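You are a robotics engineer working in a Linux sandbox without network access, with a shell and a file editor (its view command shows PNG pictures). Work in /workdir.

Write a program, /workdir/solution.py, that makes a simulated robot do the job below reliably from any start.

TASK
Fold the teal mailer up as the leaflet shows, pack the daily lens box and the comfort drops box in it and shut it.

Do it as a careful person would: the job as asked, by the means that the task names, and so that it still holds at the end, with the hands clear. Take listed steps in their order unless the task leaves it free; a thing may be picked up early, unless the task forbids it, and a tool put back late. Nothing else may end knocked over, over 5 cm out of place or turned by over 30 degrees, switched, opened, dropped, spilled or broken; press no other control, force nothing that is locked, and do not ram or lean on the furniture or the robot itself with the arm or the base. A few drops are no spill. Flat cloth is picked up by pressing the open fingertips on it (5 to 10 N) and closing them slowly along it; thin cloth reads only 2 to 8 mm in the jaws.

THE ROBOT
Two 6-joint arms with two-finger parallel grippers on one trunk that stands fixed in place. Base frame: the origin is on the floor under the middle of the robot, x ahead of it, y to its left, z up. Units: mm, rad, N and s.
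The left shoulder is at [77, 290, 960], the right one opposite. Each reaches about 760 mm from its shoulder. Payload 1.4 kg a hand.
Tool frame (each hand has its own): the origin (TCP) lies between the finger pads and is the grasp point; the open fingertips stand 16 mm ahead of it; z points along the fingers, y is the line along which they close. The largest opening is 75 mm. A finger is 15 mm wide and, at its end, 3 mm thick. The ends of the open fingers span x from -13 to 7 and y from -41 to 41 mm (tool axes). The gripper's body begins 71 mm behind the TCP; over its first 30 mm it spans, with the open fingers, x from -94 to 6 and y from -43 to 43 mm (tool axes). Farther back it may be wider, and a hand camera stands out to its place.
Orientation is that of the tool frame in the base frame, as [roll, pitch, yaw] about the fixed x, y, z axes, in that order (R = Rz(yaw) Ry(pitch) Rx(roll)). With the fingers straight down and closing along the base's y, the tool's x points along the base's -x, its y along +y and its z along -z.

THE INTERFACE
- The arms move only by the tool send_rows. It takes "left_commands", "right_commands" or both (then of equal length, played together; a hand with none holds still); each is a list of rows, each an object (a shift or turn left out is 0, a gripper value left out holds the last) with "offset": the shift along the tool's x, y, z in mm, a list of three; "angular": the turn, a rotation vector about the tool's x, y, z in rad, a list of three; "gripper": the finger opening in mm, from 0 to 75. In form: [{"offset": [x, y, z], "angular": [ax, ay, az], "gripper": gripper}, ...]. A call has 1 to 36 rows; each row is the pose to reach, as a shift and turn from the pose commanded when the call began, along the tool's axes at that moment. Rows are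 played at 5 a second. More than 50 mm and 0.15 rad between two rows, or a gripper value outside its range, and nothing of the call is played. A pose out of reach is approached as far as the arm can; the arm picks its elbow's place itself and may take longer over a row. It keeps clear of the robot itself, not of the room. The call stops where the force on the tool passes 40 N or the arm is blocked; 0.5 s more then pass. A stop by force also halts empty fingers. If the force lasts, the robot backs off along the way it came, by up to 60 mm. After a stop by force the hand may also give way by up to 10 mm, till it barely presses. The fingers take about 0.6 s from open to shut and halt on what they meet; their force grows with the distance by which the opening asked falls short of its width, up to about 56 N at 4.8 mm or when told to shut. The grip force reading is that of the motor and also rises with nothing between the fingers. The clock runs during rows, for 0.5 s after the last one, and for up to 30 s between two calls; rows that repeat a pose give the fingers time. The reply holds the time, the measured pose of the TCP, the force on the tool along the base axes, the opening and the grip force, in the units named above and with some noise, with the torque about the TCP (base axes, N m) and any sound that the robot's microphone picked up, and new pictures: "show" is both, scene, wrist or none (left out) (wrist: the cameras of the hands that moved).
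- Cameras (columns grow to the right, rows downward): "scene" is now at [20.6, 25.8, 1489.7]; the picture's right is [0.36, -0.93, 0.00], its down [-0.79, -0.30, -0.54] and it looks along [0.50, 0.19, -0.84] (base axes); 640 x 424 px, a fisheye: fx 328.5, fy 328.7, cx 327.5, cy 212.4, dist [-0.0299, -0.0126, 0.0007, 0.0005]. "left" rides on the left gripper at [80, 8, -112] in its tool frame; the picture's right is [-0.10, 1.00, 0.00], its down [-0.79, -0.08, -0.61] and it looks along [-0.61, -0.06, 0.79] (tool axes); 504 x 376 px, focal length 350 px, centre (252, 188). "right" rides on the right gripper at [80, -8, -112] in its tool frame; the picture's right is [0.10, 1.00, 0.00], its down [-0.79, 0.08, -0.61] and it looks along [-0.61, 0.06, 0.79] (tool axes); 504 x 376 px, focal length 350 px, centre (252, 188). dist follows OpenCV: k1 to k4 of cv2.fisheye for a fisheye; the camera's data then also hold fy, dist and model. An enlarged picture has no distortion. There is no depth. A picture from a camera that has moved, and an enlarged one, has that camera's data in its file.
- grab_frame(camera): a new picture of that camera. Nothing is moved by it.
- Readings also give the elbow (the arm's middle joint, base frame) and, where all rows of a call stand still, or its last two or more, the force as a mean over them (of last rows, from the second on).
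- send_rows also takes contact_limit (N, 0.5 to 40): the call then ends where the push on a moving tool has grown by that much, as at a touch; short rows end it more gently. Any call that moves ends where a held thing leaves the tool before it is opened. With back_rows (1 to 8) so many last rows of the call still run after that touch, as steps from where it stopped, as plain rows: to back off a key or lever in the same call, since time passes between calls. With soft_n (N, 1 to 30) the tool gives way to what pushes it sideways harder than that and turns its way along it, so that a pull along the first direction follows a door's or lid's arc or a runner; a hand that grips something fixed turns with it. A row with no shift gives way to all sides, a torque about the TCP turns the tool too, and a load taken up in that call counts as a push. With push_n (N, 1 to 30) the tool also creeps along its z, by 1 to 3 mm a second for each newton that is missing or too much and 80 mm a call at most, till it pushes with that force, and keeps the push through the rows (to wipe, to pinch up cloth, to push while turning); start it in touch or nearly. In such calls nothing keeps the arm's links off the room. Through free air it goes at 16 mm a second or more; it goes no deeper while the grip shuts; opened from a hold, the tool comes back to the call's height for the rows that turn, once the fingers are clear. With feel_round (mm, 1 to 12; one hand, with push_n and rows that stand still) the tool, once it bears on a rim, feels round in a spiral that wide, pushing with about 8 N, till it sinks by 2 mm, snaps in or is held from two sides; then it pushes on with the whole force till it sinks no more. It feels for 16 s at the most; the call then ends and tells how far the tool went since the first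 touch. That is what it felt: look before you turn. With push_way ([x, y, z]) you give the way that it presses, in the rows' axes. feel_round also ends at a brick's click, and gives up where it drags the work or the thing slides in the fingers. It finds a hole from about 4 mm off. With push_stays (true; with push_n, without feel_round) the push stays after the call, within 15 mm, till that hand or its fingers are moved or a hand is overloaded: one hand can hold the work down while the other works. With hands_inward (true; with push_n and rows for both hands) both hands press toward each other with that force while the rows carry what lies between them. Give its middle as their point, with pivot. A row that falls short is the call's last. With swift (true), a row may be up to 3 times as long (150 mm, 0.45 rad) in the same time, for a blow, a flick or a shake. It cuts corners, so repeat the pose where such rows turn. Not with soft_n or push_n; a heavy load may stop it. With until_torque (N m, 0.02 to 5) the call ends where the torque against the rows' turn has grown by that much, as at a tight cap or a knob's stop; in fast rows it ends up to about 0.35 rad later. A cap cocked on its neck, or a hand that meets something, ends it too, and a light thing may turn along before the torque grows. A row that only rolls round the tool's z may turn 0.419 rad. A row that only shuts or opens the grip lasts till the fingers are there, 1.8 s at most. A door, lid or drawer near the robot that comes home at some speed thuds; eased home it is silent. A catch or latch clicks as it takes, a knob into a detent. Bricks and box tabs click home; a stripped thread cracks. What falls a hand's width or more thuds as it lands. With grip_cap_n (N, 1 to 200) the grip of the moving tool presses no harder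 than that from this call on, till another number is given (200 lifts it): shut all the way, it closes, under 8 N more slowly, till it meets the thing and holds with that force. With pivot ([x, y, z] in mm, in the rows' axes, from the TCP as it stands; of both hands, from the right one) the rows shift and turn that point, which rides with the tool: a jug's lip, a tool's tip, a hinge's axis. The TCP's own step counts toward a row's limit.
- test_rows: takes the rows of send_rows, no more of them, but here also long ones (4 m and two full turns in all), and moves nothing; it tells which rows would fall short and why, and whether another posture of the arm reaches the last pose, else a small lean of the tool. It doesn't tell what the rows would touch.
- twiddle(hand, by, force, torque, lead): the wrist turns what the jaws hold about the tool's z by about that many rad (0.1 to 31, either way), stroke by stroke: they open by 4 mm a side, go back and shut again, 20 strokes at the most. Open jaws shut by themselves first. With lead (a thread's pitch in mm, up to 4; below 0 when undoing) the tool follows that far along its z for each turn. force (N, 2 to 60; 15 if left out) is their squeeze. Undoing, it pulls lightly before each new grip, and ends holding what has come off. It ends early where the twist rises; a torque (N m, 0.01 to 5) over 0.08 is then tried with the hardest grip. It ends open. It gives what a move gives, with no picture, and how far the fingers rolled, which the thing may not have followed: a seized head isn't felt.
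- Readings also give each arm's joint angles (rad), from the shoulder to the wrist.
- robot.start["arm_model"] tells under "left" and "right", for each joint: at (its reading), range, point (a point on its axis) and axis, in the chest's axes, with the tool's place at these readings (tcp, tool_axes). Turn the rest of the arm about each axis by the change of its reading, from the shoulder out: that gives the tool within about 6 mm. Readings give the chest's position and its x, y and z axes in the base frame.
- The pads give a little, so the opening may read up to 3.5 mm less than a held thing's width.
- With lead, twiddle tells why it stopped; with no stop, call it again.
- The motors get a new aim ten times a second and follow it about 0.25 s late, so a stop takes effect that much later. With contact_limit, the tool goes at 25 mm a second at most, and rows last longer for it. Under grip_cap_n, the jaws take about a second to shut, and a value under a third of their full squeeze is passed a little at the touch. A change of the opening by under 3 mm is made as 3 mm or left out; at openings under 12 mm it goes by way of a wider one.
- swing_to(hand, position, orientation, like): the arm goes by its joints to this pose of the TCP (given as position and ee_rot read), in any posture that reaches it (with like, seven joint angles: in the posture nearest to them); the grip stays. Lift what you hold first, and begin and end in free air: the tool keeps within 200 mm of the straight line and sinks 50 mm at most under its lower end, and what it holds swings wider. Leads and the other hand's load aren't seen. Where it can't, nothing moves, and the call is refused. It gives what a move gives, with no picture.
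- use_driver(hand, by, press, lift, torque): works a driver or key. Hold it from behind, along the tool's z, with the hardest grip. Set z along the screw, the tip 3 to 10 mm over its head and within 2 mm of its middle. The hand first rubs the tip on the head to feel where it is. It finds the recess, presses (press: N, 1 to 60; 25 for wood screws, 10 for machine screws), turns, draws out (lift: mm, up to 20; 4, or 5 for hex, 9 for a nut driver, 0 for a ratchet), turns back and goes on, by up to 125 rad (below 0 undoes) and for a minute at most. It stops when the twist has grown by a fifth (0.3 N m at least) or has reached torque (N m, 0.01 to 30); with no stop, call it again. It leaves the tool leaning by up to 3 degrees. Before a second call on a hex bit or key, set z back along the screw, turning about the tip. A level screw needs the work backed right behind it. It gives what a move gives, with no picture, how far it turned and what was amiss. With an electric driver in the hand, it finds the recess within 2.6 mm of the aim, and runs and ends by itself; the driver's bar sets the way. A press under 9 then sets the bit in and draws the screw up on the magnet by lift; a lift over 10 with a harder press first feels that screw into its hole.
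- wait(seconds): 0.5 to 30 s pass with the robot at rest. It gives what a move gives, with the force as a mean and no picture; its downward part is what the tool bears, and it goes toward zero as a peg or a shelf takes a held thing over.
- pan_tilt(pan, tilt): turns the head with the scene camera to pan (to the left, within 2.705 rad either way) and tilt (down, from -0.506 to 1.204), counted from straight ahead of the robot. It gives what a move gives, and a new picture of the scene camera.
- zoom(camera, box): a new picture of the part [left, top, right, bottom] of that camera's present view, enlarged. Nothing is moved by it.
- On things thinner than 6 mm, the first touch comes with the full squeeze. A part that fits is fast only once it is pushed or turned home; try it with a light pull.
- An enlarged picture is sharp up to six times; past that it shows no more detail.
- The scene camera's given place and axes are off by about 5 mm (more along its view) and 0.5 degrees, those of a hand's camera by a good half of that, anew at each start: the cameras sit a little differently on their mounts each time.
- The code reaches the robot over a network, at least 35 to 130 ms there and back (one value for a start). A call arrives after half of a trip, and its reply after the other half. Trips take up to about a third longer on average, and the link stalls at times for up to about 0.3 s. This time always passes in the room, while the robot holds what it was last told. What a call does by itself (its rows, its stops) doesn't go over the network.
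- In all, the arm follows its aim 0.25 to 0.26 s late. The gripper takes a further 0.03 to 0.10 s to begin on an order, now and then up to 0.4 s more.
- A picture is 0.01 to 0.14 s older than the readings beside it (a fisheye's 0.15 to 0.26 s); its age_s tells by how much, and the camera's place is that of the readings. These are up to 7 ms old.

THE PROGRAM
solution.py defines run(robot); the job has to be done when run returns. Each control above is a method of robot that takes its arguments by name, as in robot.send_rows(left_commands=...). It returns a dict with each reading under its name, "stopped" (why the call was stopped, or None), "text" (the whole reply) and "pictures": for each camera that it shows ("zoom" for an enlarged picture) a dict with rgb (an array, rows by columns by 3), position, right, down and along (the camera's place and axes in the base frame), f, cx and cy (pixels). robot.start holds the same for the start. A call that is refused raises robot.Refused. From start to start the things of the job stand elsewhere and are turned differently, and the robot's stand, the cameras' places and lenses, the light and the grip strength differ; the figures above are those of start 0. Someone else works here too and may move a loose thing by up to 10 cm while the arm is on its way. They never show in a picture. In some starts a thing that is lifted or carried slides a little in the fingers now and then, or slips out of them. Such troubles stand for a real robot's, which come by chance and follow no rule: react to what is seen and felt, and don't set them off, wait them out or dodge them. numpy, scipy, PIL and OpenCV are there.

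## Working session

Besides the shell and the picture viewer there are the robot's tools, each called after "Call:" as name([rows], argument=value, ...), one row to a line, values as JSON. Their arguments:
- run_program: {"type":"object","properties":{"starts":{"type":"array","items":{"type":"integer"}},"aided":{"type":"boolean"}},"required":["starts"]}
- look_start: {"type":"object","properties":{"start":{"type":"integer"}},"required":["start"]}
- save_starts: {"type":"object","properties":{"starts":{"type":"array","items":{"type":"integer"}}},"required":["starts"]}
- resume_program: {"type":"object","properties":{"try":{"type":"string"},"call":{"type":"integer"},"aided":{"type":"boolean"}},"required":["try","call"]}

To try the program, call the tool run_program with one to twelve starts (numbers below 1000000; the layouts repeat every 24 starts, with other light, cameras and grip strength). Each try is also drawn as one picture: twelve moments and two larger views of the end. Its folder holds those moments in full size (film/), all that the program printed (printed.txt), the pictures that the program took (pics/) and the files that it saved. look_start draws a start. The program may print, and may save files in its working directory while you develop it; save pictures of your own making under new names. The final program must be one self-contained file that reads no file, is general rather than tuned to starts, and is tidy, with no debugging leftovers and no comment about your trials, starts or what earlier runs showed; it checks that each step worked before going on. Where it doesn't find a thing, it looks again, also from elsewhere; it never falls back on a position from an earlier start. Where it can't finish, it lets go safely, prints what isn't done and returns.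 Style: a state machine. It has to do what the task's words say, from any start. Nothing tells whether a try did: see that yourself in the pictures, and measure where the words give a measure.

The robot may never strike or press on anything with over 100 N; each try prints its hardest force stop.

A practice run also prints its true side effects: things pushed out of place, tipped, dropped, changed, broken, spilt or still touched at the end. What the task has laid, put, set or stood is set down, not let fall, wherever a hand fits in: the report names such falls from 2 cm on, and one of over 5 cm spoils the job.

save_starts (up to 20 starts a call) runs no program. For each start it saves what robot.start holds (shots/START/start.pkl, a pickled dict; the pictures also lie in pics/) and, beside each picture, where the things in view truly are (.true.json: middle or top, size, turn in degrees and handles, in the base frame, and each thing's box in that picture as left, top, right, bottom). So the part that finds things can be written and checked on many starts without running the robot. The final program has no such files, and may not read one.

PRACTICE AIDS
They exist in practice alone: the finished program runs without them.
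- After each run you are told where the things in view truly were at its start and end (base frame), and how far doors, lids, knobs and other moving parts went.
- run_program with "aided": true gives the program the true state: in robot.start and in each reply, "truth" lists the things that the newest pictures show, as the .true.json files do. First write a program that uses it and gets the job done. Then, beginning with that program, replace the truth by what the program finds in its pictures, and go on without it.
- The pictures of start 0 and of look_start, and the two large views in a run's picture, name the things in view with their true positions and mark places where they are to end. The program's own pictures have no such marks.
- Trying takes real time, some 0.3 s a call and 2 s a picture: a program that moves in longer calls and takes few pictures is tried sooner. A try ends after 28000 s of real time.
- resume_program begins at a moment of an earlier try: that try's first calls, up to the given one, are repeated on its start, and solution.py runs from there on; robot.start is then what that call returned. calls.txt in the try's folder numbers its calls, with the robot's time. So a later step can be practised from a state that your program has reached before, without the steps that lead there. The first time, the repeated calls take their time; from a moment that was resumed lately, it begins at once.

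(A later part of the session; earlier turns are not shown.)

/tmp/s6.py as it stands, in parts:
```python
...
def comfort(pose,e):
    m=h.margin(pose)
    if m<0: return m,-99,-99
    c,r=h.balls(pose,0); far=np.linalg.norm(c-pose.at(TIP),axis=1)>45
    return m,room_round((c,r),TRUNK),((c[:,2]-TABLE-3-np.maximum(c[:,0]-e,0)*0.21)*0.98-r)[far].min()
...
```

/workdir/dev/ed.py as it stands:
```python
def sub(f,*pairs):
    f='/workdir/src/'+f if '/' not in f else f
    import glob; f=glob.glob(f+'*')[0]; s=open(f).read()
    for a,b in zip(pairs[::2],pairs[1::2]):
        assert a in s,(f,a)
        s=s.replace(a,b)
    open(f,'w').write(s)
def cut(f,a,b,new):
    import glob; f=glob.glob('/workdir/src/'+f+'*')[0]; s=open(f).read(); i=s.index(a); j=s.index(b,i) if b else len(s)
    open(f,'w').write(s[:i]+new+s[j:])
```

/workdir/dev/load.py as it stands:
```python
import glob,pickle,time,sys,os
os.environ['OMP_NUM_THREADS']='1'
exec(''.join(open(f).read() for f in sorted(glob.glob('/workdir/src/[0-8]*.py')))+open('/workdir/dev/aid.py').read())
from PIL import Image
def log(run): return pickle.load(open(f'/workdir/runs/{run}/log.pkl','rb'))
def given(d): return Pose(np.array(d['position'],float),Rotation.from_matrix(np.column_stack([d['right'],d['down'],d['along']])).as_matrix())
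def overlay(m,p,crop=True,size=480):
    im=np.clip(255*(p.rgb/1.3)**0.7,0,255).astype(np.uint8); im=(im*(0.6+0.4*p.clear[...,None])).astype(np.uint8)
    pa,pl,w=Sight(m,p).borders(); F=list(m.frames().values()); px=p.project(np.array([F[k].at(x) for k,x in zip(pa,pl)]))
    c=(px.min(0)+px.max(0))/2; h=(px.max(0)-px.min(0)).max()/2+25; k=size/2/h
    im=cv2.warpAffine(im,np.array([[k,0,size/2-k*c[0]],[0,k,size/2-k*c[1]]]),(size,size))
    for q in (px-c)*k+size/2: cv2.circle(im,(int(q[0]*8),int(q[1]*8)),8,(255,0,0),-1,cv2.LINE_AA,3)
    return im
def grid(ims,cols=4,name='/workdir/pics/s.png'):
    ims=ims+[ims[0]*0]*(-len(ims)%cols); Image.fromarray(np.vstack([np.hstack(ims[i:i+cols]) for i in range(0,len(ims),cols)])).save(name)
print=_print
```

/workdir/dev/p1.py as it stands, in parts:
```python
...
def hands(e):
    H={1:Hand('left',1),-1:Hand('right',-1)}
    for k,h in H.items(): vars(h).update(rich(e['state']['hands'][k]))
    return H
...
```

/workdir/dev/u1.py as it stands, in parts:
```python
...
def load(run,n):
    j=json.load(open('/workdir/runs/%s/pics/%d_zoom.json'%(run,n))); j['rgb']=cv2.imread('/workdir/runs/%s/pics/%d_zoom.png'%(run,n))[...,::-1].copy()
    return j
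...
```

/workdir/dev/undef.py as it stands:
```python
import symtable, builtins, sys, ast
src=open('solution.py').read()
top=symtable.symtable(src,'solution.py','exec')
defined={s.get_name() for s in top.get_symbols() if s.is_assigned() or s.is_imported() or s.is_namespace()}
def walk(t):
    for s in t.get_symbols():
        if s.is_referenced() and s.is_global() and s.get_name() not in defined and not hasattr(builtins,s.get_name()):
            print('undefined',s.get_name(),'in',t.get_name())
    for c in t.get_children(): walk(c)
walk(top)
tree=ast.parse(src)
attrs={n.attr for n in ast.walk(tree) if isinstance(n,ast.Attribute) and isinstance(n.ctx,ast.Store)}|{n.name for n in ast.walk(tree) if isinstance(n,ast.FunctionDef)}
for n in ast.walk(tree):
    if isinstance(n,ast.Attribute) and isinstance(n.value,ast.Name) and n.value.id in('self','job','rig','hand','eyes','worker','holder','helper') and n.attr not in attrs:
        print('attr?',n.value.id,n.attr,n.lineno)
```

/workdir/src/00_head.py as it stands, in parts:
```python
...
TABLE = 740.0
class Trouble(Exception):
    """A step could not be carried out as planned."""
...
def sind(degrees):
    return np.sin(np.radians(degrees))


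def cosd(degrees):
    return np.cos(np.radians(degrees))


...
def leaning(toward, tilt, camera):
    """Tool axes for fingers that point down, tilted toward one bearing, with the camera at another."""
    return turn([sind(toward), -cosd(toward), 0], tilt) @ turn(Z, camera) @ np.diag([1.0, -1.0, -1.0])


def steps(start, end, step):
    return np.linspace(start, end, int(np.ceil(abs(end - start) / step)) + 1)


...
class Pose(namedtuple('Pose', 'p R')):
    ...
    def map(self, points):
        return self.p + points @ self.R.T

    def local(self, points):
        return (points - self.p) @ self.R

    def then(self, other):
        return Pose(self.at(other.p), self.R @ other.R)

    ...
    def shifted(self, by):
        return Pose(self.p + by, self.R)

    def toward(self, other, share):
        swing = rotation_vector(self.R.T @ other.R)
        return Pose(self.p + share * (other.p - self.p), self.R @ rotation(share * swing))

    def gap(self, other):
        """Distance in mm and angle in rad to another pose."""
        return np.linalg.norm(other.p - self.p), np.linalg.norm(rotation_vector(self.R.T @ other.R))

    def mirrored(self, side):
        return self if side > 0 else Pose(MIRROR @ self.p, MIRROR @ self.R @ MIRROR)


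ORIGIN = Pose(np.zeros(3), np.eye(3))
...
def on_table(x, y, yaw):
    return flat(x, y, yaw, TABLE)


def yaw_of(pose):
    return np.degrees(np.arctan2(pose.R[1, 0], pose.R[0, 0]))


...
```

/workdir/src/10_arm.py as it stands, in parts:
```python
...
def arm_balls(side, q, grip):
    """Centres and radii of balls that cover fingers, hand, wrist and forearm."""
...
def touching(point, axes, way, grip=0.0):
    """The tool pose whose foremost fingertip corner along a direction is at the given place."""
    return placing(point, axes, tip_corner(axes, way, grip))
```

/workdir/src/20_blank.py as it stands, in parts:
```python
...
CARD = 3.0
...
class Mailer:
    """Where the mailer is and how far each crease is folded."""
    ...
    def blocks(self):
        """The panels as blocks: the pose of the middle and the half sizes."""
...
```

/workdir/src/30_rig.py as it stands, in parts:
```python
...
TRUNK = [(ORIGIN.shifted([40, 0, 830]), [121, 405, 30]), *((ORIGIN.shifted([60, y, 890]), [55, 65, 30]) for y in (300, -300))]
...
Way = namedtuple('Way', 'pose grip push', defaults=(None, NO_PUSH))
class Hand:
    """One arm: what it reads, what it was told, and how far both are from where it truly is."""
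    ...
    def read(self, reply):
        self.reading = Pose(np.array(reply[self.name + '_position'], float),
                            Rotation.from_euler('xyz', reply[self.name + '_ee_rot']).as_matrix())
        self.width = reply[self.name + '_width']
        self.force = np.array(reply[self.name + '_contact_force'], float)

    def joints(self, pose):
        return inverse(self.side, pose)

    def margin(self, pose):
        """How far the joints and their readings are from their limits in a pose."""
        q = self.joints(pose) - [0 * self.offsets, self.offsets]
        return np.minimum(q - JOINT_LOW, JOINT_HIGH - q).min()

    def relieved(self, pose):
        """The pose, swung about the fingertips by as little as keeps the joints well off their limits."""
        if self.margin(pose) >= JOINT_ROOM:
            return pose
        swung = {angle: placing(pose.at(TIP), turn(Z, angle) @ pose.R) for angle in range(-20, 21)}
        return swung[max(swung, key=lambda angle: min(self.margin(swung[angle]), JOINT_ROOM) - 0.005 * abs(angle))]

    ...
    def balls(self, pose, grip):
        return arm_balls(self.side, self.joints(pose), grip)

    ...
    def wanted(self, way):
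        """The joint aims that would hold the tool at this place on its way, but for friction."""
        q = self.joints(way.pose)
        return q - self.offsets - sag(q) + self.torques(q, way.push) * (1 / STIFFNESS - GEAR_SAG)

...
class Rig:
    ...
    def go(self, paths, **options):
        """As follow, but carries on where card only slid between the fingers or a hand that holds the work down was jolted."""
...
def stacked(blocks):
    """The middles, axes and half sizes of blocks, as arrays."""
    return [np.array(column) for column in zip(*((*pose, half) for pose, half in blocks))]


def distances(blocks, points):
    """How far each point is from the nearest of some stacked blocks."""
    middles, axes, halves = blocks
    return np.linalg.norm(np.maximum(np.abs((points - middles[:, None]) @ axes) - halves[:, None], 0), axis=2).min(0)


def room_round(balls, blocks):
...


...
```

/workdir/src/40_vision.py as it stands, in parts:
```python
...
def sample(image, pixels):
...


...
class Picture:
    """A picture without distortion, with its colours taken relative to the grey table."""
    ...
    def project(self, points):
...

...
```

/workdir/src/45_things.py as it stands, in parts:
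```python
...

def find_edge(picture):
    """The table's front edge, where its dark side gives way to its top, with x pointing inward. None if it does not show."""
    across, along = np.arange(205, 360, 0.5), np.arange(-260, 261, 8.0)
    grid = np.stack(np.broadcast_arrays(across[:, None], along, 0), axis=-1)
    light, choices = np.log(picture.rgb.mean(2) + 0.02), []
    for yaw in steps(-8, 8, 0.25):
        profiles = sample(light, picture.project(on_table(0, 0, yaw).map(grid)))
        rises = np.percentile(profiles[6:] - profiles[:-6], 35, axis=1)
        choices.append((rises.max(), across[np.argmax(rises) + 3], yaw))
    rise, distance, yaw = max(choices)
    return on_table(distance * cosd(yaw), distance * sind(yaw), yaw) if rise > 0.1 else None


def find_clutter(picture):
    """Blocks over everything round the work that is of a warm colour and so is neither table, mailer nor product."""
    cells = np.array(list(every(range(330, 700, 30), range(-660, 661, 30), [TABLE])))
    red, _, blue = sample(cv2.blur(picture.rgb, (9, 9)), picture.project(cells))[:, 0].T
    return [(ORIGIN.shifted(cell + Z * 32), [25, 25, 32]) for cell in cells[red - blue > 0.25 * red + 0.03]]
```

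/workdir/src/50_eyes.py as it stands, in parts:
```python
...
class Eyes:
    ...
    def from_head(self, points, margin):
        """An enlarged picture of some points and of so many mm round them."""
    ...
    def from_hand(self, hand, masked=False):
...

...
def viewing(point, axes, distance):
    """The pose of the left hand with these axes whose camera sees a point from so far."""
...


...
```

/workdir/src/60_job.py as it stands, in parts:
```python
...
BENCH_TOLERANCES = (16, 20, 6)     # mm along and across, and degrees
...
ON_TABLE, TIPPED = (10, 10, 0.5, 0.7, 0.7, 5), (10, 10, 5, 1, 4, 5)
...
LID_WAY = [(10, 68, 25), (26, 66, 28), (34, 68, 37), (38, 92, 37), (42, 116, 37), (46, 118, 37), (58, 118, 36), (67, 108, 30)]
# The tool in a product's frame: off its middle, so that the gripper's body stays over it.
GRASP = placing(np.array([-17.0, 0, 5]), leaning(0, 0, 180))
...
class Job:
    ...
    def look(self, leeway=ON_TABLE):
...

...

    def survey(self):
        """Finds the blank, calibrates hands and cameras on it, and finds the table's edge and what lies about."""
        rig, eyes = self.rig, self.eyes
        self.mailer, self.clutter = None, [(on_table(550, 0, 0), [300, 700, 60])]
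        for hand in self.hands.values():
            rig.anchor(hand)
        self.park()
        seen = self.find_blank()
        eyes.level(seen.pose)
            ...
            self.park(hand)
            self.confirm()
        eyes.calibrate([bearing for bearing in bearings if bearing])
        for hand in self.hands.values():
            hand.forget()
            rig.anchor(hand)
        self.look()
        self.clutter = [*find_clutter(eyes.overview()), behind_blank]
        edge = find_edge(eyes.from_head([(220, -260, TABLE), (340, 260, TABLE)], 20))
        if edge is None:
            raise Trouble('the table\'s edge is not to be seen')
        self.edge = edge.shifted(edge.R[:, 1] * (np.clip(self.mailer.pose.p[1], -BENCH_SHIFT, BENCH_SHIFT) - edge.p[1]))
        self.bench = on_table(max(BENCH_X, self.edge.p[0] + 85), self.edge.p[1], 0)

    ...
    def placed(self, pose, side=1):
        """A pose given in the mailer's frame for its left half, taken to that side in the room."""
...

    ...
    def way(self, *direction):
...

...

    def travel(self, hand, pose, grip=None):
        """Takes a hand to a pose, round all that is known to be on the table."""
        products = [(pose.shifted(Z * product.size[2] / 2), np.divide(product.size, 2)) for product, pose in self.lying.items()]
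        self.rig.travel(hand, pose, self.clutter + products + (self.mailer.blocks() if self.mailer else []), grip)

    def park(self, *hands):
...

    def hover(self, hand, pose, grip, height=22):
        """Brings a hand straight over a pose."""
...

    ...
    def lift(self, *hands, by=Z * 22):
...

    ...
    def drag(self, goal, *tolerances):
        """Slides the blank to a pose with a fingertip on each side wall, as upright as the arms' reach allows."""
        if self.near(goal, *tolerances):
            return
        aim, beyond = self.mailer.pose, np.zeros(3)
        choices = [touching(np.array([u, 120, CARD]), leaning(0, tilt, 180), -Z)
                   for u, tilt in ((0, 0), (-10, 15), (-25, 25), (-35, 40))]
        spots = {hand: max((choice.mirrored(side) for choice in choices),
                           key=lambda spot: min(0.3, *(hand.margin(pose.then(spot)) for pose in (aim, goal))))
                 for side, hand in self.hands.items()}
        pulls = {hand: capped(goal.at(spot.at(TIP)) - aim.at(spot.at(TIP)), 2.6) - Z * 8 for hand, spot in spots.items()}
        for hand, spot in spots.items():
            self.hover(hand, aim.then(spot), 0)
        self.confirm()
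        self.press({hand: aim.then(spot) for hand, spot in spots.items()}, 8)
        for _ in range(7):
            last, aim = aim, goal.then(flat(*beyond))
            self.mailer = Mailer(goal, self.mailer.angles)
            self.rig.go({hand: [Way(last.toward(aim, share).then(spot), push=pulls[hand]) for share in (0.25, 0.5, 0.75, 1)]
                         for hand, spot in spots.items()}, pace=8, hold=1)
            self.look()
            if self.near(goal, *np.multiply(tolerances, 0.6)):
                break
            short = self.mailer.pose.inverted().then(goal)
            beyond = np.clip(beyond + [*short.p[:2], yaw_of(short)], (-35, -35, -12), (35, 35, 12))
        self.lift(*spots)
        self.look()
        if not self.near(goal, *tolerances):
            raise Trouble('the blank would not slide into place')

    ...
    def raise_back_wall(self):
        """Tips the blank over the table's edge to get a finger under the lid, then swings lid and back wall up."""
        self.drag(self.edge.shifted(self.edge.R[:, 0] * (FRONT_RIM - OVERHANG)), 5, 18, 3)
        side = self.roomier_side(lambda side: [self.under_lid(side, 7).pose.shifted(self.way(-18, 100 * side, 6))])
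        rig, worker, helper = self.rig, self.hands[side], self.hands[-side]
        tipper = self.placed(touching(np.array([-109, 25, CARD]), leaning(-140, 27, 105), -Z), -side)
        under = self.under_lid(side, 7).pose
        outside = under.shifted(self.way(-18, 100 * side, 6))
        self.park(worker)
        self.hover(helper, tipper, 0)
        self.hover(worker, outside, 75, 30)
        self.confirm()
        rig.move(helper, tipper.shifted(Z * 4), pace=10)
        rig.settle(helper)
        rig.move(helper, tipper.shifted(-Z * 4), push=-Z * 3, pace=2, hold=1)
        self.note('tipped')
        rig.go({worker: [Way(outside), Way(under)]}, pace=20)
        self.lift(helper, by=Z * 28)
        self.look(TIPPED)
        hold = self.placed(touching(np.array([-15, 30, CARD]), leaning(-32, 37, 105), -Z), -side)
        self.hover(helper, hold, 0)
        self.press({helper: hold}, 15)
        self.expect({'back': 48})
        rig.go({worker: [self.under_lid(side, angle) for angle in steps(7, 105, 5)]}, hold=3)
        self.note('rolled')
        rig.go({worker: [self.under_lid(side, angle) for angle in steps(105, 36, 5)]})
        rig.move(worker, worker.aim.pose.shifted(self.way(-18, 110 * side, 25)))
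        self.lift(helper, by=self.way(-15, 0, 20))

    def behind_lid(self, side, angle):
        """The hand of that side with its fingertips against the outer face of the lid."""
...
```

View /workdir/pics/s.png

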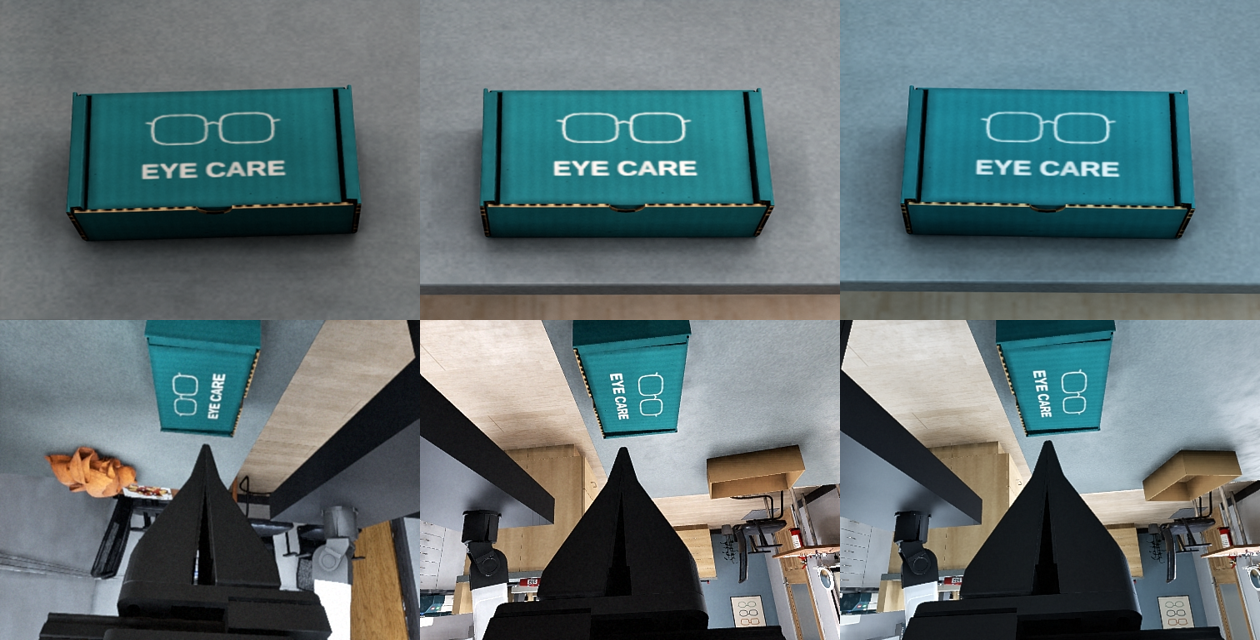

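View /workdir/pics/s2.png

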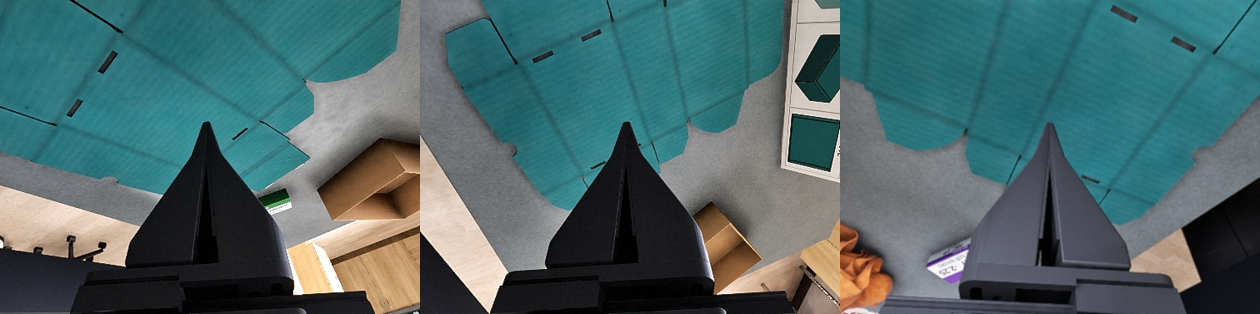

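```bash
cd /workdir && cat > dev/t_drag.py <<'E'
exec(open('/workdir/dev/load.py').read())
H={1:Hand('left',1),-1:Hand('right',-1)}
LAY={0:(289,(461,-58,4)),1:(292,(483,-112,-28)),3:(222,(405,-84,4)),6:(299,(476,39,15)),7:(305,(460,-26,-12)),9:(237,(433,83,2)),10:(297,(473,-134,4)),11:(243,(413,138,5)),18:(190,(383,-78,11)),'a':(175,(375,120,-25)),'b':(205,(410,130,30)),'c':(227,(430,-130,25))}
C=[(0,0,180),(-10,15,180),(-25,25,180),(-35,40,180),(12,0,180),(12,0,150),(35,0,180),(35,15,180)]
def spot(c): return touching(np.array([c[0],120,CARD]),leaning(0,c[1],c[2]),-Z)
for n,(e,M) in LAY.items():
    y=np.clip(M[1],-50,50); edge=on_table(e+88,y,0); bench=on_table(max(385,e+85),y,0)
    for name,a,g,ang in (('to edge',on_table(*M),edge,{}),('to bench',edge,bench,{'back':48})):
        if a.gap(g)[0]<16: continue
        raised=[b for b in Mailer(ORIGIN,ang).blocks() if b[0].p[2]>10]
        for side,h in H.items():
            rows=[]
            for c in C:
                s=spot(c).mirrored(side); ends=[a,a.toward(g,1.2)]
                m=min(100*h.margin(p.then(s)) for p in ends); t=min(room_round(h.balls(p.then(s).shifted(Z*z),0),TRUNK) for p in ends for z in (0,22))
                r=min(room_round((p.local(h.balls(p.then(s),0)[0]),h.balls(p.then(s),0)[1]),raised) for p in ends) if raised else 99
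                rows.append((m,t,r))
            old=int(np.argmax([min(30,*(100*h.margin(p.then(spot(c).mirrored(side))) for p in (a,g))) for c in C[:4]]))
            print(n,name,side,'old',old,' '.join('%3d/%3d/%2d'%r for r in rows))
E
python3 dev/t_drag.py
```

```text
0 to edge 1 old 0  53/ 93/99  94/ 60/99  89/ 28/99  64/  0/99  47/105/99  44/120/99  33/128/99  82/105/99
0 to edge -1 old 0  64/ 90/99  84/ 57/99  60/ 24/99  33/ -4/99  60/101/99  60/116/99  49/124/99  96/102/99
1 to edge 1 old 2  -5/ 79/99  -5/ 46/99  84/ 14/99  64/-14/99  -5/ 91/99  -5/101/99  -5/113/99  -5/ 91/99
1 to edge -1 old 0  83/103/99  91/ 70/99  66/ 38/99  36/ 10/99  80/115/99  78/134/99  75/138/99 107/115/99
3 to edge 1 old 0  67/ 27/99  85/ -8/99  67/-17/99  49/-17/99  63/ 38/99  60/ 53/99  56/ 60/99  92/ 36/99
3 to edge -1 old 0  84/ 23/99  59/-12/99  39/-17/99  17/-17/99  80/ 34/99  81/ 48/99  74/ 56/99  75/ 32/99
3 to bench 1 old 0  72/ 43/32  93/  8/46  74/-17/65  56/-17/81  68/ 54/23  67/ 69/22  61/ 76/ 6  99/ 53/ 8
3 to bench -1 old 0  85/ 43/32  65/  8/46  43/-17/65  19/-17/81  82/ 54/23  81/ 69/22  75/ 76/ 6  82/ 53/ 8
6 to edge 1 old 0  72/107/99  93/ 74/99  68/ 42/99  39/ 13/99  68/119/99  66/136/99  61/141/99  98/119/99
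6 to edge -1 old 1  -5/ 94/99  86/ 61/99  88/ 28/99  65/  0/99  -5/106/99  -5/118/99  -5/128/99  44/106/99
7 to edge 1 old 0  42/105/99  95/ 73/99  87/ 40/99  63/ 12/99  33/117/99  34/130/99  -5/140/99  76/117/99
7 to edge -1 old 0  73/116/99 100/ 83/99  74/ 51/99  46/ 22/99  70/128/99  68/145/99  63/150/99 100/128/99
9 to edge 1 old 0  80/ 37/99  64/  2/99  43/-17/99  19/-17/99  76/ 49/99  76/ 63/99  69/ 71/99  81/ 47/99
9 to edge -1 old 0  52/ 36/99  88/  1/99  70/-17/99  52/-17/99  46/ 47/99  44/ 61/99  31/ 69/99  82/ 46/99
9 to bench 1 old 0  86/ 57/32  70/ 23/46  48/ -8/65  23/-17/81  82/ 69/23  82/ 83/22  76/ 91/ 6  89/ 68/ 8
9 to bench -1 old 0  73/ 57/32  98/ 23/46  78/ -8/65  58/-17/81  69/ 69/23  68/ 83/22  62/ 91/ 6 100/ 68/ 8
10 to edge 1 old 1  -5/100/99  71/ 67/99  86/ 35/99  61/  6/99  -5/112/99  -5/128/99  -5/135/99  27/112/99
10 to edge -1 old 0  65/ 97/99  90/ 64/99  67/ 31/99  40/  3/99  61/109/99  63/123/99  50/131/99  98/109/99
11 to edge 1 old 0  90/ 49/99  71/ 15/99  49/-17/99  25/-17/99  86/ 61/99  87/ 76/99  80/ 83/99  89/ 60/99
11 to edge -1 old 0  39/ 45/99  85/ 10/99  69/-17/99  50/-17/99  27/ 56/99  10/ 70/99  -5/ 79/99  68/ 55/99
11 to bench 1 old 0  86/ 63/32  73/ 29/46  50/ -2/65  24/-17/81  83/ 74/23  83/ 89/22  76/ 97/ 6  91/ 74/ 8
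11 to bench -1 old 0  73/ 63/32 100/ 29/46  80/ -2/65  59/-17/81  70/ 74/23  68/ 89/22  62/ 97/ 6 100/ 74/ 8
18 to edge 1 old 0  78/  3/99  76/-17/99  60/-17/99  45/-17/99  76/ 11/99  73/ 25/99  71/ 30/99  90/  5/99
18 to edge -1 old 0  69/  2/99  46/-17/99  29/-17/99  13/-17/99  73/  5/99  76/ 14/99  75/ 22/99  61/ -4/99
18 to bench 1 old 0  70/ 14/32  83/-17/46  67/-17/65  51/-17/81  66/ 24/23  65/ 38/22  58/ 45/ 6  97/ 21/ 8
18 to bench -1 old 0  78/ 14/32  53/-17/46  33/-17/65  12/-17/81  80/ 24/23  80/ 38/22  73/ 45/ 6  70/ 21/ 8
a to edge 1 old 0  62/  1/99  43/-17/99  29/-17/99  19/-29/99  66/  2/99  70/  2/99  72/  5/99  55/-17/99
a to edge -1 old 0  79/  2/99  70/-17/99  53/-17/99  38/-17/99  78/  4/99  73/ 18/99  75/ 21/99  84/ -4/99
a to bench 1 old 0  72/  4/32  48/-17/46  29/-17/65  10/-17/81  77/ 12/23  79/ 24/22  72/ 31/ 6  64/  6/ 8
a to bench -1 old 0  69/  4/32  79/-17/46  64/-17/65  50/-17/81  65/ 12/23  64/ 24/22  57/ 31/ 6  92/  6/ 8
b to edge 1 old 0  84/ 18/99  58/-17/99  37/-17/99  13/-17/99  89/ 29/99  90/ 47/99  96/ 50/99  75/ 26/99
b to edge -1 old 1  -5/  2/99  69/-17/99  60/-17/99  51/-17/99  -5/  7/99  -5/ 15/99  -5/ 26/99  -5/  0/99
b to bench 1 old 0  84/ 27/32  58/ -8/46  38/-17/65  15/-17/81  81/ 38/23  81/ 52/22  74/ 60/ 6  75/ 36/ 8
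b to bench -1 old 0  71/ 27/32  88/ -8/46  70/-17/65  53/-17/81  67/ 38/23  66/ 52/22  60/ 60/ 6  98/ 36/ 8
c to edge 1 old 0  63/ 36/99  78/  1/99  64/-17/99  43/-17/99  61/ 48/99  54/ 66/99  56/ 70/99  76/ 46/99
c to edge -1 old 0  66/ 17/99  59/-17/99  41/-17/99  24/-17/99  61/ 27/99  66/ 37/99  51/ 49/99  74/ 24/99
c to bench 1 old 0  72/ 47/32  95/ 13/46  76/-17/65  56/-17/81  69/ 59/23  67/ 74/22  61/ 81/ 6  99/ 58/ 8
c to bench -1 old 0  85/ 47/32  67/ 13/46  45/-17/65  20/-17/81  82/ 59/23  82/ 74/22  75/ 81/ 6  84/ 58/ 8
```

```bash
cd /workdir && cat > dev/t_tip.py <<'E'
exec(open('/workdir/dev/load.py').read())
h=Hand('left',1)
class J: pass
def r(p): return room_round(h.balls(h.relieved(p),0),TRUNK), 100*h.margin(p)
for e in (175,182,190,200,210,225,240):
  print('edge',e)
  for name,u,v,ax,offs in (('tip0',-109,25,(-140,27,105),((0,0,-6),(0,0,22),(18,0,26))),('tip1',-109,25,(-143,47,108),((0,0,-6),(0,0,22),(18,0,26))),
        ('hold0',-15,30,(-32,37,105),((0,0,0),(0,0,22),(-15,0,20))),('hold1',-15,30,(-40,37,106),((0,0,0),(0,0,22),(-15,0,20))),('hold2',-8,30,(-42,37,106),((0,0,0),(0,0,22),(-15,0,20))),('hold3',-8,30,(-50,37,106),((0,0,0),(0,0,22),(-15,0,20)))):
    out=[]
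    for o in offs:
        v_=[r(on_table(e+88-3,y,yaw).then(touching(np.array([u,v,CARD]),leaning(*ax),-Z)).shifted(np.array(o))) for y in (-60,0,60) for yaw in (-3,3)]
        out.append('%3d/%3d'%tuple(np.min(v_,0)))
    s=touching(np.array([u,v,CARD]),leaning(*ax),-Z); P=on_table(e+88,0,0)
    lid=min(room_round(h.balls(P.then(s),0),[b for b in Mailer(P,{'back':a}).blocks() if b[0].p[2]>TABLE+10]) for a in (60,90,105))
    print('  ',name,*out,'lid %d'%lid)
E
python3 dev/t_tip.py
```

```text
edge 175
   tip0 -17/ 66 -10/ 68   4/ 74 lid -33
   tip1  12/ 71   0/ 71  13/ 71 lid -41
   hold0 -12/ 28 -12/ 30 -17/ 27 lid 27
   hold1  -6/ 25  -6/ 26 -17/ 23 lid 19
   hold2   2/ 26   2/ 27 -12/ 24 lid 11
   hold3   9/ 25   9/ 27  -5/ 23 lid 0
edge 182
   tip0 -10/ 69  -5/ 70  11/ 77 lid -33
   tip1  19/ 71   4/ 71  19/ 71 lid -41
   hold0  -5/ 29  -5/ 31 -17/ 28 lid 27
   hold1   0/ 26   0/ 28 -14/ 24 lid 19
   hold2   9/ 27   9/ 29  -5/ 25 lid 11
   hold3  16/ 27  16/ 28   1/ 24 lid 0
edge 190
   tip0  -2/ 71   0/ 73  18/ 80 lid -34
   tip1  26/ 71  11/ 71  26/ 71 lid -41
   hold0   2/ 31   2/ 32 -12/ 29 lid 27
   hold1   8/ 28   8/ 29  -6/ 26 lid 19
   hold2  17/ 29  17/ 31   2/ 27 lid 11
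   hold3  24/ 29  24/ 31   9/ 26 lid -1
edge 200
   tip0   7/ 75   9/ 76  27/ 83 lid -35
   tip1  34/ 71  21/ 71  35/ 69 lid -41
   hold0  12/ 33  12/ 34  -2/ 31 lid 27
   hold1  18/ 30  18/ 32   3/ 28 lid 19
   hold2  27/ 32  27/ 33  12/ 29 lid 10
   hold3  34/ 32  34/ 33  19/ 29 lid -2
edge 210
   tip0  17/ 78  19/ 80  37/ 85 lid -36
   tip1  43/ 71  30/ 71  44/ 66 lid -41
   hold0  20/ 35  22/ 36   7/ 33 lid 27
   hold1  27/ 33  28/ 34  13/ 30 lid 19
   hold2  34/ 35  37/ 36  22/ 32 lid 9
   hold3  43/ 35  44/ 36  29/ 32 lid -3
edge 225
   tip0  32/ 84  33/ 85  52/ 80 lid -37
   tip1  56/ 71  43/ 68  58/ 60 lid -41
   hold0  29/ 39  37/ 40  22/ 36 lid 27
   hold1  37/ 37  43/ 38  28/ 34 lid 18
   hold2  45/ 39  52/ 40  37/ 36 lid 8
   hold3  54/ 39  59/ 40  44/ 36 lid -5
edge 240
   tip0  47/ 89  48/ 83  66/ 76 lid -38
   tip1  69/ 71  57/ 63  72/ 55 lid -41
   hold0  40/ 43  52/ 44  37/ 40 lid 27
   hold1  49/ 41  58/ 42  43/ 38 lid 17
   hold2  57/ 43  67/ 45  52/ 40 lid 6
   hold3  67/ 44  74/ 45  59/ 40 lid -6
```

```bash
cd /workdir && cat > dev/t_hold.py <<'E'
exec(open('/workdir/dev/load.py').read())
h=Hand('left',1); e=180; res=[]
Ps=[on_table(e+85,y,0) for y in (-60,60)]
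B=[[b for a in (90,105) for b in Mailer(P,{'back':a}).blocks() if b[0].p[2]>TABLE+10] for P in Ps]
for u,v,to,ti,ca in every((-15,-8,0),(30,50,70),(-30,-40,-50,-65,-80),(20,30,37,45,55),(60,75,90,105,120,135)):
    s=touching(np.array([u,v,CARD]),leaning(to,ti,ca),-Z)
    m=min(70*h.margin(P.then(s)) for P in Ps)
    if m<15: continue
    t=min(room_round(h.balls(P.then(s).shifted(Z*z),0),TRUNK) for P in Ps for z in (0,22))
    l=min(room_round(h.balls(P.then(s),0),b) for P,b in zip(Ps,B))
    res.append((round(min(m,t,l),1),u,v,to,ti,ca,round(m),round(t),round(l)))
for r in sorted(res)[::-1][:14]: print(r)
E
python3 dev/t_hold.py
```

```text
(np.float64(11.5), -8, 30, -40, 37, 105, 20, 11, 13)
(np.float64(11.3), 0, 30, -30, 30, 90, 31, 12, 11)
(np.float64(11.1), -8, 50, -40, 37, 105, 15, 11, 11)
(np.float64(9.6), 0, 50, -30, 30, 90, 26, 12, 10)
(np.float64(9.4), 0, 50, -30, 37, 105, 20, 9, 14)
(np.float64(9.4), 0, 30, -30, 37, 105, 25, 9, 14)
(np.float64(8.4), -8, 30, -40, 30, 90, 27, 11, 8)
(np.float64(7.9), -8, 30, -50, 37, 90, 17, 8, 10)
(np.float64(7.8), -15, 70, -30, 30, 105, 20, 8, 9)
(np.float64(7.8), -15, 50, -30, 30, 105, 25, 8, 11)
(np.float64(7.8), -15, 30, -30, 30, 105, 30, 8, 13)
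(np.float64(7.6), 0, 70, -30, 30, 90, 21, 12, 8)
(np.float64(6.5), -8, 50, -40, 30, 90, 22, 11, 7)
(np.float64(5.8), 0, 50, -40, 37, 90, 15, 6, 17)
```

```bash
cd /workdir && python3 - <<'E'
exec(open('dev/ed.py').read())
sub('60','''# The tool in a product's frame''','''# Where the left hand's fingertips may be set on the blank, and how it leans, to slide it, to tip it and to hold its base down.
# The later ones serve where the table's edge is so near that the first would bring the hand up against the trunk.
SLIDING, TIPPING, HOLDING = ([touching(np.array([u, v, CARD]), leaning(*lean), -Z) for u, v, *lean in spots] for spots in (
    [(0, 120, 0, 0, 180), (-10, 120, 0, 15, 180), (-25, 120, 0, 25, 180), (12, 120, 0, 0, 150), (35, 120, 0, 0, 150)],
    [(-109, 25, -140, 27, 105), (-109, 25, -143, 47, 108)],
    [(-15, 30, -32, 37, 105), (-8, 30, -40, 37, 105)]))
# The tool in a product's frame''',
'''    def travel(self, hand, pose, grip=None):''','''    def comfort(self, hand, spot, places):
        """How much room, up to 20 mm, a hand has at a spot on its half of the mailer, at each of some places for that."""
        rooms = [20]
        for place in places:
            pose, blocks = place.then(spot.mirrored(hand.side)), Mailer(place, self.mailer.angles).blocks()
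            raised = [block for block in blocks if block[0].p[2] > TABLE + 10]
            rooms += [70 * hand.margin(pose), room_round(hand.balls(pose, 0), TRUNK + raised)]
        return min(rooms)

    def best_spot(self, hand, spots, *later):
        """The first of some spots that leaves a hand room where the mailer is and will be, or else the roomiest."""
        return max(spots, key=lambda spot: self.comfort(hand, spot, (self.mailer.pose, *later)))

    def travel(self, hand, pose, grip=None):''',
'''        aim, beyond = self.mailer.pose, np.zeros(3)
        choices = [touching(np.array([u, 120, CARD]), leaning(0, tilt, 180), -Z)
                   for u, tilt in ((0, 0), (-10, 15), (-25, 25), (-35, 40))]
        spots = {hand: max((choice.mirrored(side) for choice in choices),
                           key=lambda spot: min(0.3, *(hand.margin(pose.then(spot)) for pose in (aim, goal))))
                 for side, hand in self.hands.items()}
''','''        aim, beyond = self.mailer.pose, np.zeros(3)
        farthest = aim.toward(goal, 1.2)
        spots = {hand: self.best_spot(hand, SLIDING, farthest) for hand in self.hands.values()}
        if aim.gap(goal)[0] > 70 and any(self.comfort(hand, spot, (aim, farthest)) < 12 for hand, spot in spots.items()):
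            self.drag(aim.toward(goal, 0.5), *BENCH_TOLERANCES)
            self.drag(goal, *tolerances)
            return
        spots = {hand: spot.mirrored(hand.side) for hand, spot in spots.items()}
''',
'''        tipper = self.placed(touching(np.array([-109, 25, CARD]), leaning(-140, 27, 105), -Z), -side)
''','''        tipper = self.placed(self.best_spot(helper, TIPPING), -side)
        over_front = tipper.shifted(self.way(18, 0, 26))
''',
'''        self.hover(helper, tipper, 0)
''','''        self.travel(helper, over_front, 0)
''',
'''        self.lift(helper, by=Z * 28)
        self.look(TIPPED)
        hold = self.placed(touching(np.array([-15, 30, CARD]), leaning(-32, 37, 105), -Z), -side)
''','''        rig.go({helper: [Way(helper.aim.pose), Way(tipper.shifted(Z * 8)), Way(over_front)]}, pace=15)
        self.look(TIPPED)
        hold = self.placed(self.best_spot(helper, HOLDING), -side)
''',
'''        self.lift(helper, by=self.way(-15, 0, 20))

    def behind_lid''','''        self.lift(helper)

    def behind_lid''',
'''    def survey(self):''','''    def table_edge(self):
        """Looks for the table's front edge: from the head, and from the hands where the trunk hides it from there."""
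        def sightings():
            picture = self.eyes.from_head([(220, -260, TABLE), (340, 260, TABLE)], 20)
            yield find_edge(picture, np.log(picture.rgb.mean(2) + 0.02), 205)       # the table's side is darker than its top
            for hand in self.hands.values():
                self.travel(hand, viewing(np.array([215, 0, TABLE]), leaning(180, 15, 90), 290).mirrored(hand.side), 0)
                self.rig.go({hand: [hand.aim]}, hold=1)
                picture = self.eyes.from_hand(hand, masked=True)
                self.park(hand)
                yield find_edge(picture, greyness(picture), 150)

        for edge in sightings():
            if edge is not None:
                return edge
        raise Trouble('the table\\'s edge is not to be seen')

    def survey(self):''',
'''        edge = find_edge(eyes.from_head([(220, -260, TABLE), (340, 260, TABLE)], 20))
        if edge is None:
            raise Trouble('the table\\'s edge is not to be seen')
''','''        edge = self.table_edge()
''')
cut('45','def find_edge','def find_clutter','''def greyness(picture):
    """From 0 to 1, how much each pixel is like the table's top in colour and light."""
    red, _, blue = cv2.split(picture.rgb)
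    return np.clip(1 - 7 * np.abs(red - blue) / (red + blue + 0.02), 0, 1) * np.clip(2 * (red + blue) - 1.2, 0, 1)


def find_edge(picture, shade, nearest):
    """The table's front edge, where a shade rises in the picture, with x pointing inward. None if it does not show."""
    across, along = np.arange(nearest, 360, 0.5), np.arange(-260, 261, 4.0)
    grid = np.stack(np.broadcast_arrays(across[:, None], along, 0), axis=-1)
    shade, choices = np.pad(np.where(picture.clear > 0, shade, np.nan)[1:-1, 1:-1], 1, constant_values=np.nan), []
    for yaw in steps(-8, 8, 0.25):
        profiles = sample(shade, picture.project(on_table(0, 0, yaw).map(grid)))
        for distance, rises in zip(across[3:], profiles[6:] - profiles[:-6]):
            rises = np.sort(rises[np.isfinite(rises)])
            if len(rises) > 30:
                choices.append((rises[int(0.35 * len(rises))], distance, yaw))
    rise, distance, yaw = max(choices, default=(0, 0, 0))
    return on_table(distance * cosd(yaw), distance * sind(yaw), yaw) if rise > 0.1 else None


''')
E
python3 dev/undef.py; grep -n "def \|^[A-Z]" dev/aid.py | head -40; ls runs | tail -30
```

```text
undefined D in cal
undefined D in find_product
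undefined D in fit_lid
attr? self p 85
attr? self p 88
attr? self R 91
attr? self R 100
attr? self R 85
attr? self p 91
attr? self R 94
attr? self R 97
attr? self R 97
attr? self p 100
attr? self p 104
attr? self R 104
attr? self R 88
attr? self p 97
attr? self R 103
attr? self p 108
attr? self p 111
attr? self p 104
attr? self R 111
attr? self R 108
4:CAL0={-1:([-8.1,-13.0,6.0,-23.8,-14.4,30.2],[-3.5,2.2,2.3,-6.9,-3.1,0.4]),1:([14.7,-6.8,2.9,-30.1,40.4,42.7],[0.7,0.1,-0.7,-3.7,-3.6,-1.8])}
5:def tname(n):
10:def short(k): return k if isinstance(k,str) else 'LR'[k[1]<0]+''.join(w[0] for w in k[0].split())
11:def things(t): return (t.get('things',[]) if isinstance(t,dict) else t) or []
12:def pix(c,P):
18:def tpose(truth):
22:PRODS=[]; DIGITS=0; QUIET=[]
23:def tline(truth):
26:LOG=[]; OUT=[]
27:def say(*a):
30:def print(*a):
34:    def __init__(s,r,n=0): s.r=r; s.start=r.start; s.Refused=r.Refused; s.n=n; s.last=None
35:    def __getattr__(s,k):
37:        def g(**kw):
42:def plain(x):
51:def rich(x,hands=None):
58:def now(t): return {tname(x['name']):x['now'] for x in t if 'now' in x and x['name'].startswith('teal')}
59:def sm(m,free): return 'M(%.0f,%.0f) y%.1f '%(*m.pose.p[:2],yaw_of(m.pose))+' '.join('%s=%.0f'%(short(k),m.angles[k]) for k in free)
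60:NOTES=True
62:    def state(s):
64:    def keep(s,tag,**k):
68:    def hl(s):
70:    def note(s,tag,cam=None):
79:    def sightings(s,leeway):
86:def cal(s,bearings):
88:Eyes.calibrate=cal
90:def find_product(product,picture,level=TABLE,expected=None):
98:def fit_lid(m,p):
104:def take(s,reply):
109:Rig.take=take
112:    def choose(s):
117:    def recover(s):
121:    def work(s):
124:def flush(all=True):
127:def restore(robot,*runs):
139:PASSED=[]; RESUME=None; STOP=None
140:def work(d): m=DevMachine(d); m.stop=STOP; m.passed=set(PASSED); m.run()
141:def run(robot):
065_start6
066_start0
066_start1
066_start10
066_start3
066_start9
067_start1
068_start0
069_start12
069_start13
069_start14
069_start15
069_start16
070_start15
071_start15
072_start15
073_start12
073_start13
073_start14
073_start16
074_start16
075_start16
076_start16
077_start16
078_start16
079_start17
079_start18
079_start19
079_start20
081_start18
```

```bash
cd /workdir && python3 - <<'E'
exec(open('dev/ed.py').read())
sub('45','''        for distance, rises in zip(across[3:], profiles[6:] - profiles[:-6]):
            rises = np.sort(rises[np.isfinite(rises)])
            if len(rises) > 30:
                choices.append((rises[int(0.35 * len(rises))], distance, yaw))
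    rise, distance, yaw = max(choices, default=(0, 0, 0))
''','''        rises = np.sort(profiles[6:] - profiles[:-6], axis=1)       # what is hidden comes last
        shown = np.isfinite(rises).sum(1)
        rises = np.where(shown > 30, rises[np.arange(len(rises)), 35 * shown // 100], 0)
        choices.append((rises.max(), across[np.argmax(rises) + 3], yaw))
    rise, distance, yaw = max(choices)
''')
E
cat > dev/t_edge2.py <<'E'
exec(open('/workdir/dev/load.py').read())
import json
def P(f):
    d=json.load(open(f[:-4]+'.json')); d=d.get('camera',d) if isinstance(d.get('camera'),dict) else d
    d['rgb']=np.array(Image.open(f).convert('RGB')); return Picture(d,given(d))
for run in ('069_start12','069_start13','069_start14','069_start15','069_start16','079_start17','079_start18','079_start19','079_start20'):
    fs=sorted(glob.glob(f'runs/{run}/pics/*.png'),key=lambda s:int(s.split('/')[-1].split('_')[0]))
    z=[f for f in fs if 'zoom' in f][6]; p=P(z); t=time.time(); e=find_edge(p,np.log(p.rgb.mean(2)+0.02),205)
    out=[z[-12:],None if e is None else (round(e.p[0],1),round(yaw_of(e),1)),round(time.time()-t,2),'|']
    for f in [f for f in fs if 'zoom' not in f and 'scene' not in f][2:22]:
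        p=P(f); e=find_edge(p,greyness(p),150)
        out.append('-' if e is None else '%d/%.0f'%(e.p[0],yaw_of(e)))
    print(run,*out)
E
python3 dev/t_edge2.py
```

```text
069_start12 144_zoom.png (np.float64(247.0), np.float64(0.2)) 0.09 | - - - - - - - - - - 210/-2 240/2 225/-2 - - - - - - -
069_start13 144_zoom.png (np.float64(298.0), np.float64(0.5)) 0.1 | - - 294/0 - - - - - - - 284/0 - - 292/-1 - - - - - -
069_start14 143_zoom.png (np.float64(245.0), np.float64(0.2)) 0.1 | - - - - - - - - - - 234/2 236/1 - - - - - - - -
069_start15 144_zoom.png (np.float64(249.5), np.float64(0.2)) 0.09 | 247/-2 - 243/-0 - - - - - - - 276/-1 - 254/0 263/-1 - - - - - -
069_start16 143_zoom.png (np.float64(248.5), np.float64(0.2)) 0.1 | - - - - - - - - - - 224/0 - - - - - - - - -
079_start17 143_zoom.png (np.float64(239.5), np.float64(-0.2)) 0.09 | - - 218/2 - - - - - - - 244/-1 243/-0 - - - - - - - -
079_start18 144_zoom.png None 0.09 | 188/-2 189/-0 - - - - - - - - - - - - - - - - - -
079_start19 144_zoom.png (np.float64(289.5), np.float64(0.0)) 0.09 | 291/-7 - - - - - - - - - - 224/-2 285/4 - - - - - - -
079_start20 143_zoom.png (np.float64(286.5), np.float64(-0.5)) 0.1 | 295/1 - - - - - - - - - - - 289/4 - - - - - - -
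```

```bash
cd /workdir && sed -i 's/^LAY={0:/LAY={18:(190,(383,-78,11),(391,225,70),(364,-347,-16),(552,387),(560,-449)),40:(178,(375,120,-25),(380,420,70),(364,-200,-16),(552,537),(560,-349)),41:(205,(410,130,30),(380,430,70),(364,-200,-16),(552,537),(560,-349)),0:/' dev/mock2.py && sed -n '/class Mock/,/W={};/p' dev/mock.py | head -60; for n in 18 40 41 3; do (python3 dev/mock2.py $n > /tmp/m$n.txt 2>&1 &) ; done; sleep 150; cat /tmp/m{18,40,41,3}.txt
```

```text
class Mock:
    Refused=RuntimeError; mock=1
    def __init__(s,n):
        s.start=pickle.load(open(f'/workdir/shots/{n}/start.pkl','rb')); s.st=copy.deepcopy(s.start); s.n=0; s.t=0
        s.st['pictures']['zoom']=s.st['pictures']['left']; s.st['text']=''; s.trace=[]
    def rep(s): s.n+=1; s.st['clock']=round(s.t,1); return dict(s.st)
    def put(s,h,P): s.st[h+'_position']=list(P.p); s.st[h+'_ee_rot']=list(Rot.from_matrix(P.R).as_euler('xyz'))
    def send_rows(s,left_commands=None,right_commands=None,**kw):
        for h,rows in (('left',left_commands),('right',right_commands)):
            if not rows: continue
            assert len(rows)<=36; P=Q=Pose(np.array(s.st[h+'_position']),Rot.from_euler('xyz',s.st[h+'_ee_rot']).as_matrix())
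            for r in rows:
                N=Pose(P.at(r['offset']),P.R@ns['rotation'](r['angular'])); d,a=Q.gap(N); assert d<=50 and a<=0.15,(d,a); Q=N
                assert 0<=r['gripper']<=75; s.st[h+'_width']=r['gripper']
            s.put(h,Q)
        B={sd:ns['arm_balls'](sd,ns['inverse'](sd,Pose(np.array(s.st[h+'_position']),Rot.from_euler('xyz',s.st[h+'_ee_rot']).as_matrix())),s.st[h+'_width']) for h,sd in (('left',1),('right',-1))}
        g=(np.linalg.norm(B[1][0][:,None]-B[-1][0],axis=2)-B[1][1][:,None]-B[-1][1]).min(); b=min((np.linalg.norm(np.maximum(abs(c-[40,0,830])-[121,405,30],0),axis=1)-r).min() for c,r in B.values())
        if min(g,b)<10:
            f=[x for x in __import__('traceback').extract_stack() if x.filename=='<string>'][2]; W[f.name,f.lineno]=np.minimum(W.get((f.name,f.lineno),99),[round(g),round(b)])
        s.t+=0.5+0.2*len(left_commands or right_commands); return s.rep()
    def swing_to(s,hand,position,orientation,like=None): s.st[hand+'_position']=position; s.st[hand+'_ee_rot']=orientation; return s.rep()
    def __getattr__(s,k): return lambda **kw: s.rep()
W={}; m=Mock(0); D=ns['Dev']
18 19 steps 814 s; cpu 15 ['Done: the mailer is folded, packed and shut.'] ['Done: the mailer is folded, packed and shut.'] {('raise_back_wall', 1473): array([99,  1]), ('raise_back_wall', 1475): array([55,  1]), ('raise_back_wall', 1477): array([99,  1]), ('raise_back_wall', 1478): array([99,  1])}
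40 19 steps 811 s; cpu 15 ['Done: the mailer is folded, packed and shut.'] ['Done: the mailer is folded, packed and shut.'] {('raise_back_wall', 1473): array([99, -6]), ('raise_back_wall', 1475): array([54, -6]), ('raise_back_wall', 1477): array([99, -6]), ('raise_back_wall', 1478): array([99, -6])}
41 19 steps 825 s; cpu 15 ['Done: the mailer is folded, packed and shut.'] ['Done: the mailer is folded, packed and shut.'] {}
3 19 steps 811 s; cpu 15 ['Done: the mailer is folded, packed and shut.'] ['Done: the mailer is folded, packed and shut.'] {}
```

```bash
cd /workdir && cat src/[0-8]*.py | sed -n 1455,1482p
```

```text
        rig, worker, helper = self.rig, self.hands[side], self.hands[-side]
        tipper = self.placed(self.best_spot(helper, TIPPING), -side)
        over_front = tipper.shifted(self.way(18, 0, 26))
        under = self.under_lid(side, 7).pose
        outside = under.shifted(self.way(-18, 100 * side, 6))
        self.park(worker)
        self.travel(helper, over_front, 0)
        self.hover(worker, outside, 75, 30)
        self.confirm()
        rig.move(helper, tipper.shifted(Z * 4), pace=10)
        rig.settle(helper)
        rig.move(helper, tipper.shifted(-Z * 4), push=-Z * 3, pace=2, hold=1)
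        self.note('tipped')
        rig.go({worker: [Way(outside), Way(under)]}, pace=20)
        rig.go({helper: [Way(helper.aim.pose), Way(tipper.shifted(Z * 8)), Way(over_front)]}, pace=15)
        self.look(TIPPED)
        hold = self.placed(self.best_spot(helper, HOLDING), -side)
        self.hover(helper, hold, 0)
        self.press({helper: hold}, 15)
        self.expect({'back': 48})
        rig.go({worker: [self.under_lid(side, angle) for angle in steps(7, 105, 5)]}, hold=3)
        self.note('rolled')
        rig.go({worker: [self.under_lid(side, angle) for angle in steps(105, 36, 5)]})
        rig.move(worker, worker.aim.pose.shifted(self.way(-18, 110 * side, 25)))
        self.lift(helper)

    def behind_lid(self, side, angle):
        """The hand of that side with its fingertips against the outer face of the lid."""
```

```bash
cd /workdir && cat > dev/t_hold.py <<'E'
exec(open('/workdir/dev/load.py').read())
h=Hand('left',1); e=int(sys.argv[1]); res=[]
Ps=[on_table(e+85,y,0) for y in (-60,60)]
B=[[b for a in (90,105) for b in Mailer(P,{'back':a}).blocks() if b[0].p[2]>TABLE+10] for P in Ps]
for u,v,to,ti,ca in every((-25,-15,-8,0),(10,30,50,70),(-15,-30,-40,-50,-65,-80),(15,22,30,37,45),(45,60,75,90,105,120)):
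    s=touching(np.array([u,v,CARD]),leaning(to,ti,ca),-Z)
    m=min(70*h.margin(P.then(s)) for P in Ps)
    if m<12: continue
    l=min(room_round(h.balls(P.then(s),0),b) for P,b in zip(Ps,B))
    if l<3: continue
    t=min(room_round(h.balls(P.then(s).shifted(Z*z),0),TRUNK) for P in Ps for z in (0,22))
    c=min(room_round(arm_balls(1,h.wanted(Way(P.then(s),0,-Z*15)),0),TRUNK) for P in Ps)
    res.append((round(float(min(m,t,l,c)),1),u,v,to,ti,ca,round(m),round(t),round(c),round(l)))
for r in sorted(res)[::-1][:12]: print(r)
s=touching(np.array([-8,30,CARD]),leaning(-40,37,105),-Z); P=Ps[0]
for q in (h.joints(P.then(s)),h.wanted(Way(P.then(s),0,-Z*15))):
    c,r=arm_balls(1,q,0); d=distances(stacked(TRUNK),c)-r; i=d.argmin(); print(i//6,c[i].round(),r[i],d[i].round(),np.sort(d)[:8].round())
E
python3 dev/t_hold.py 188
```

```text
(7.5, 0, 10, -30, 30, 90, 38, 20, 7, 12)
(7.2, 0, 30, -15, 30, 105, 40, 23, 11, 7)
(7.2, 0, 10, -15, 30, 105, 45, 23, 11, 7)
(7.1, 0, 30, -30, 30, 90, 32, 20, 7, 10)
(6.5, 0, 50, -30, 30, 90, 27, 20, 6, 8)
(6.3, 0, 50, -15, 30, 105, 35, 23, 10, 6)
(6.3, -15, 10, -15, 22, 90, 50, 17, 6, 14)
(6.2, -8, 10, -15, 22, 90, 51, 24, 13, 6)
(6.0, -8, 10, -30, 30, 105, 38, 23, 7, 6)
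(6.0, -15, 30, -15, 22, 90, 44, 17, 6, 12)
(5.8, 0, 70, -30, 30, 90, 23, 20, 6, 7)
(5.6, -15, 50, -15, 22, 90, 39, 17, 6, 11)
3 [204. -14. 890.] 34.0 19.0 [19. 19. 20. 21. 21. 21. 22. 23.]
1 [181.  10. 809.] 17.0 3.0 [3. 4. 5. 6. 7. 8. 8. 8.]
```

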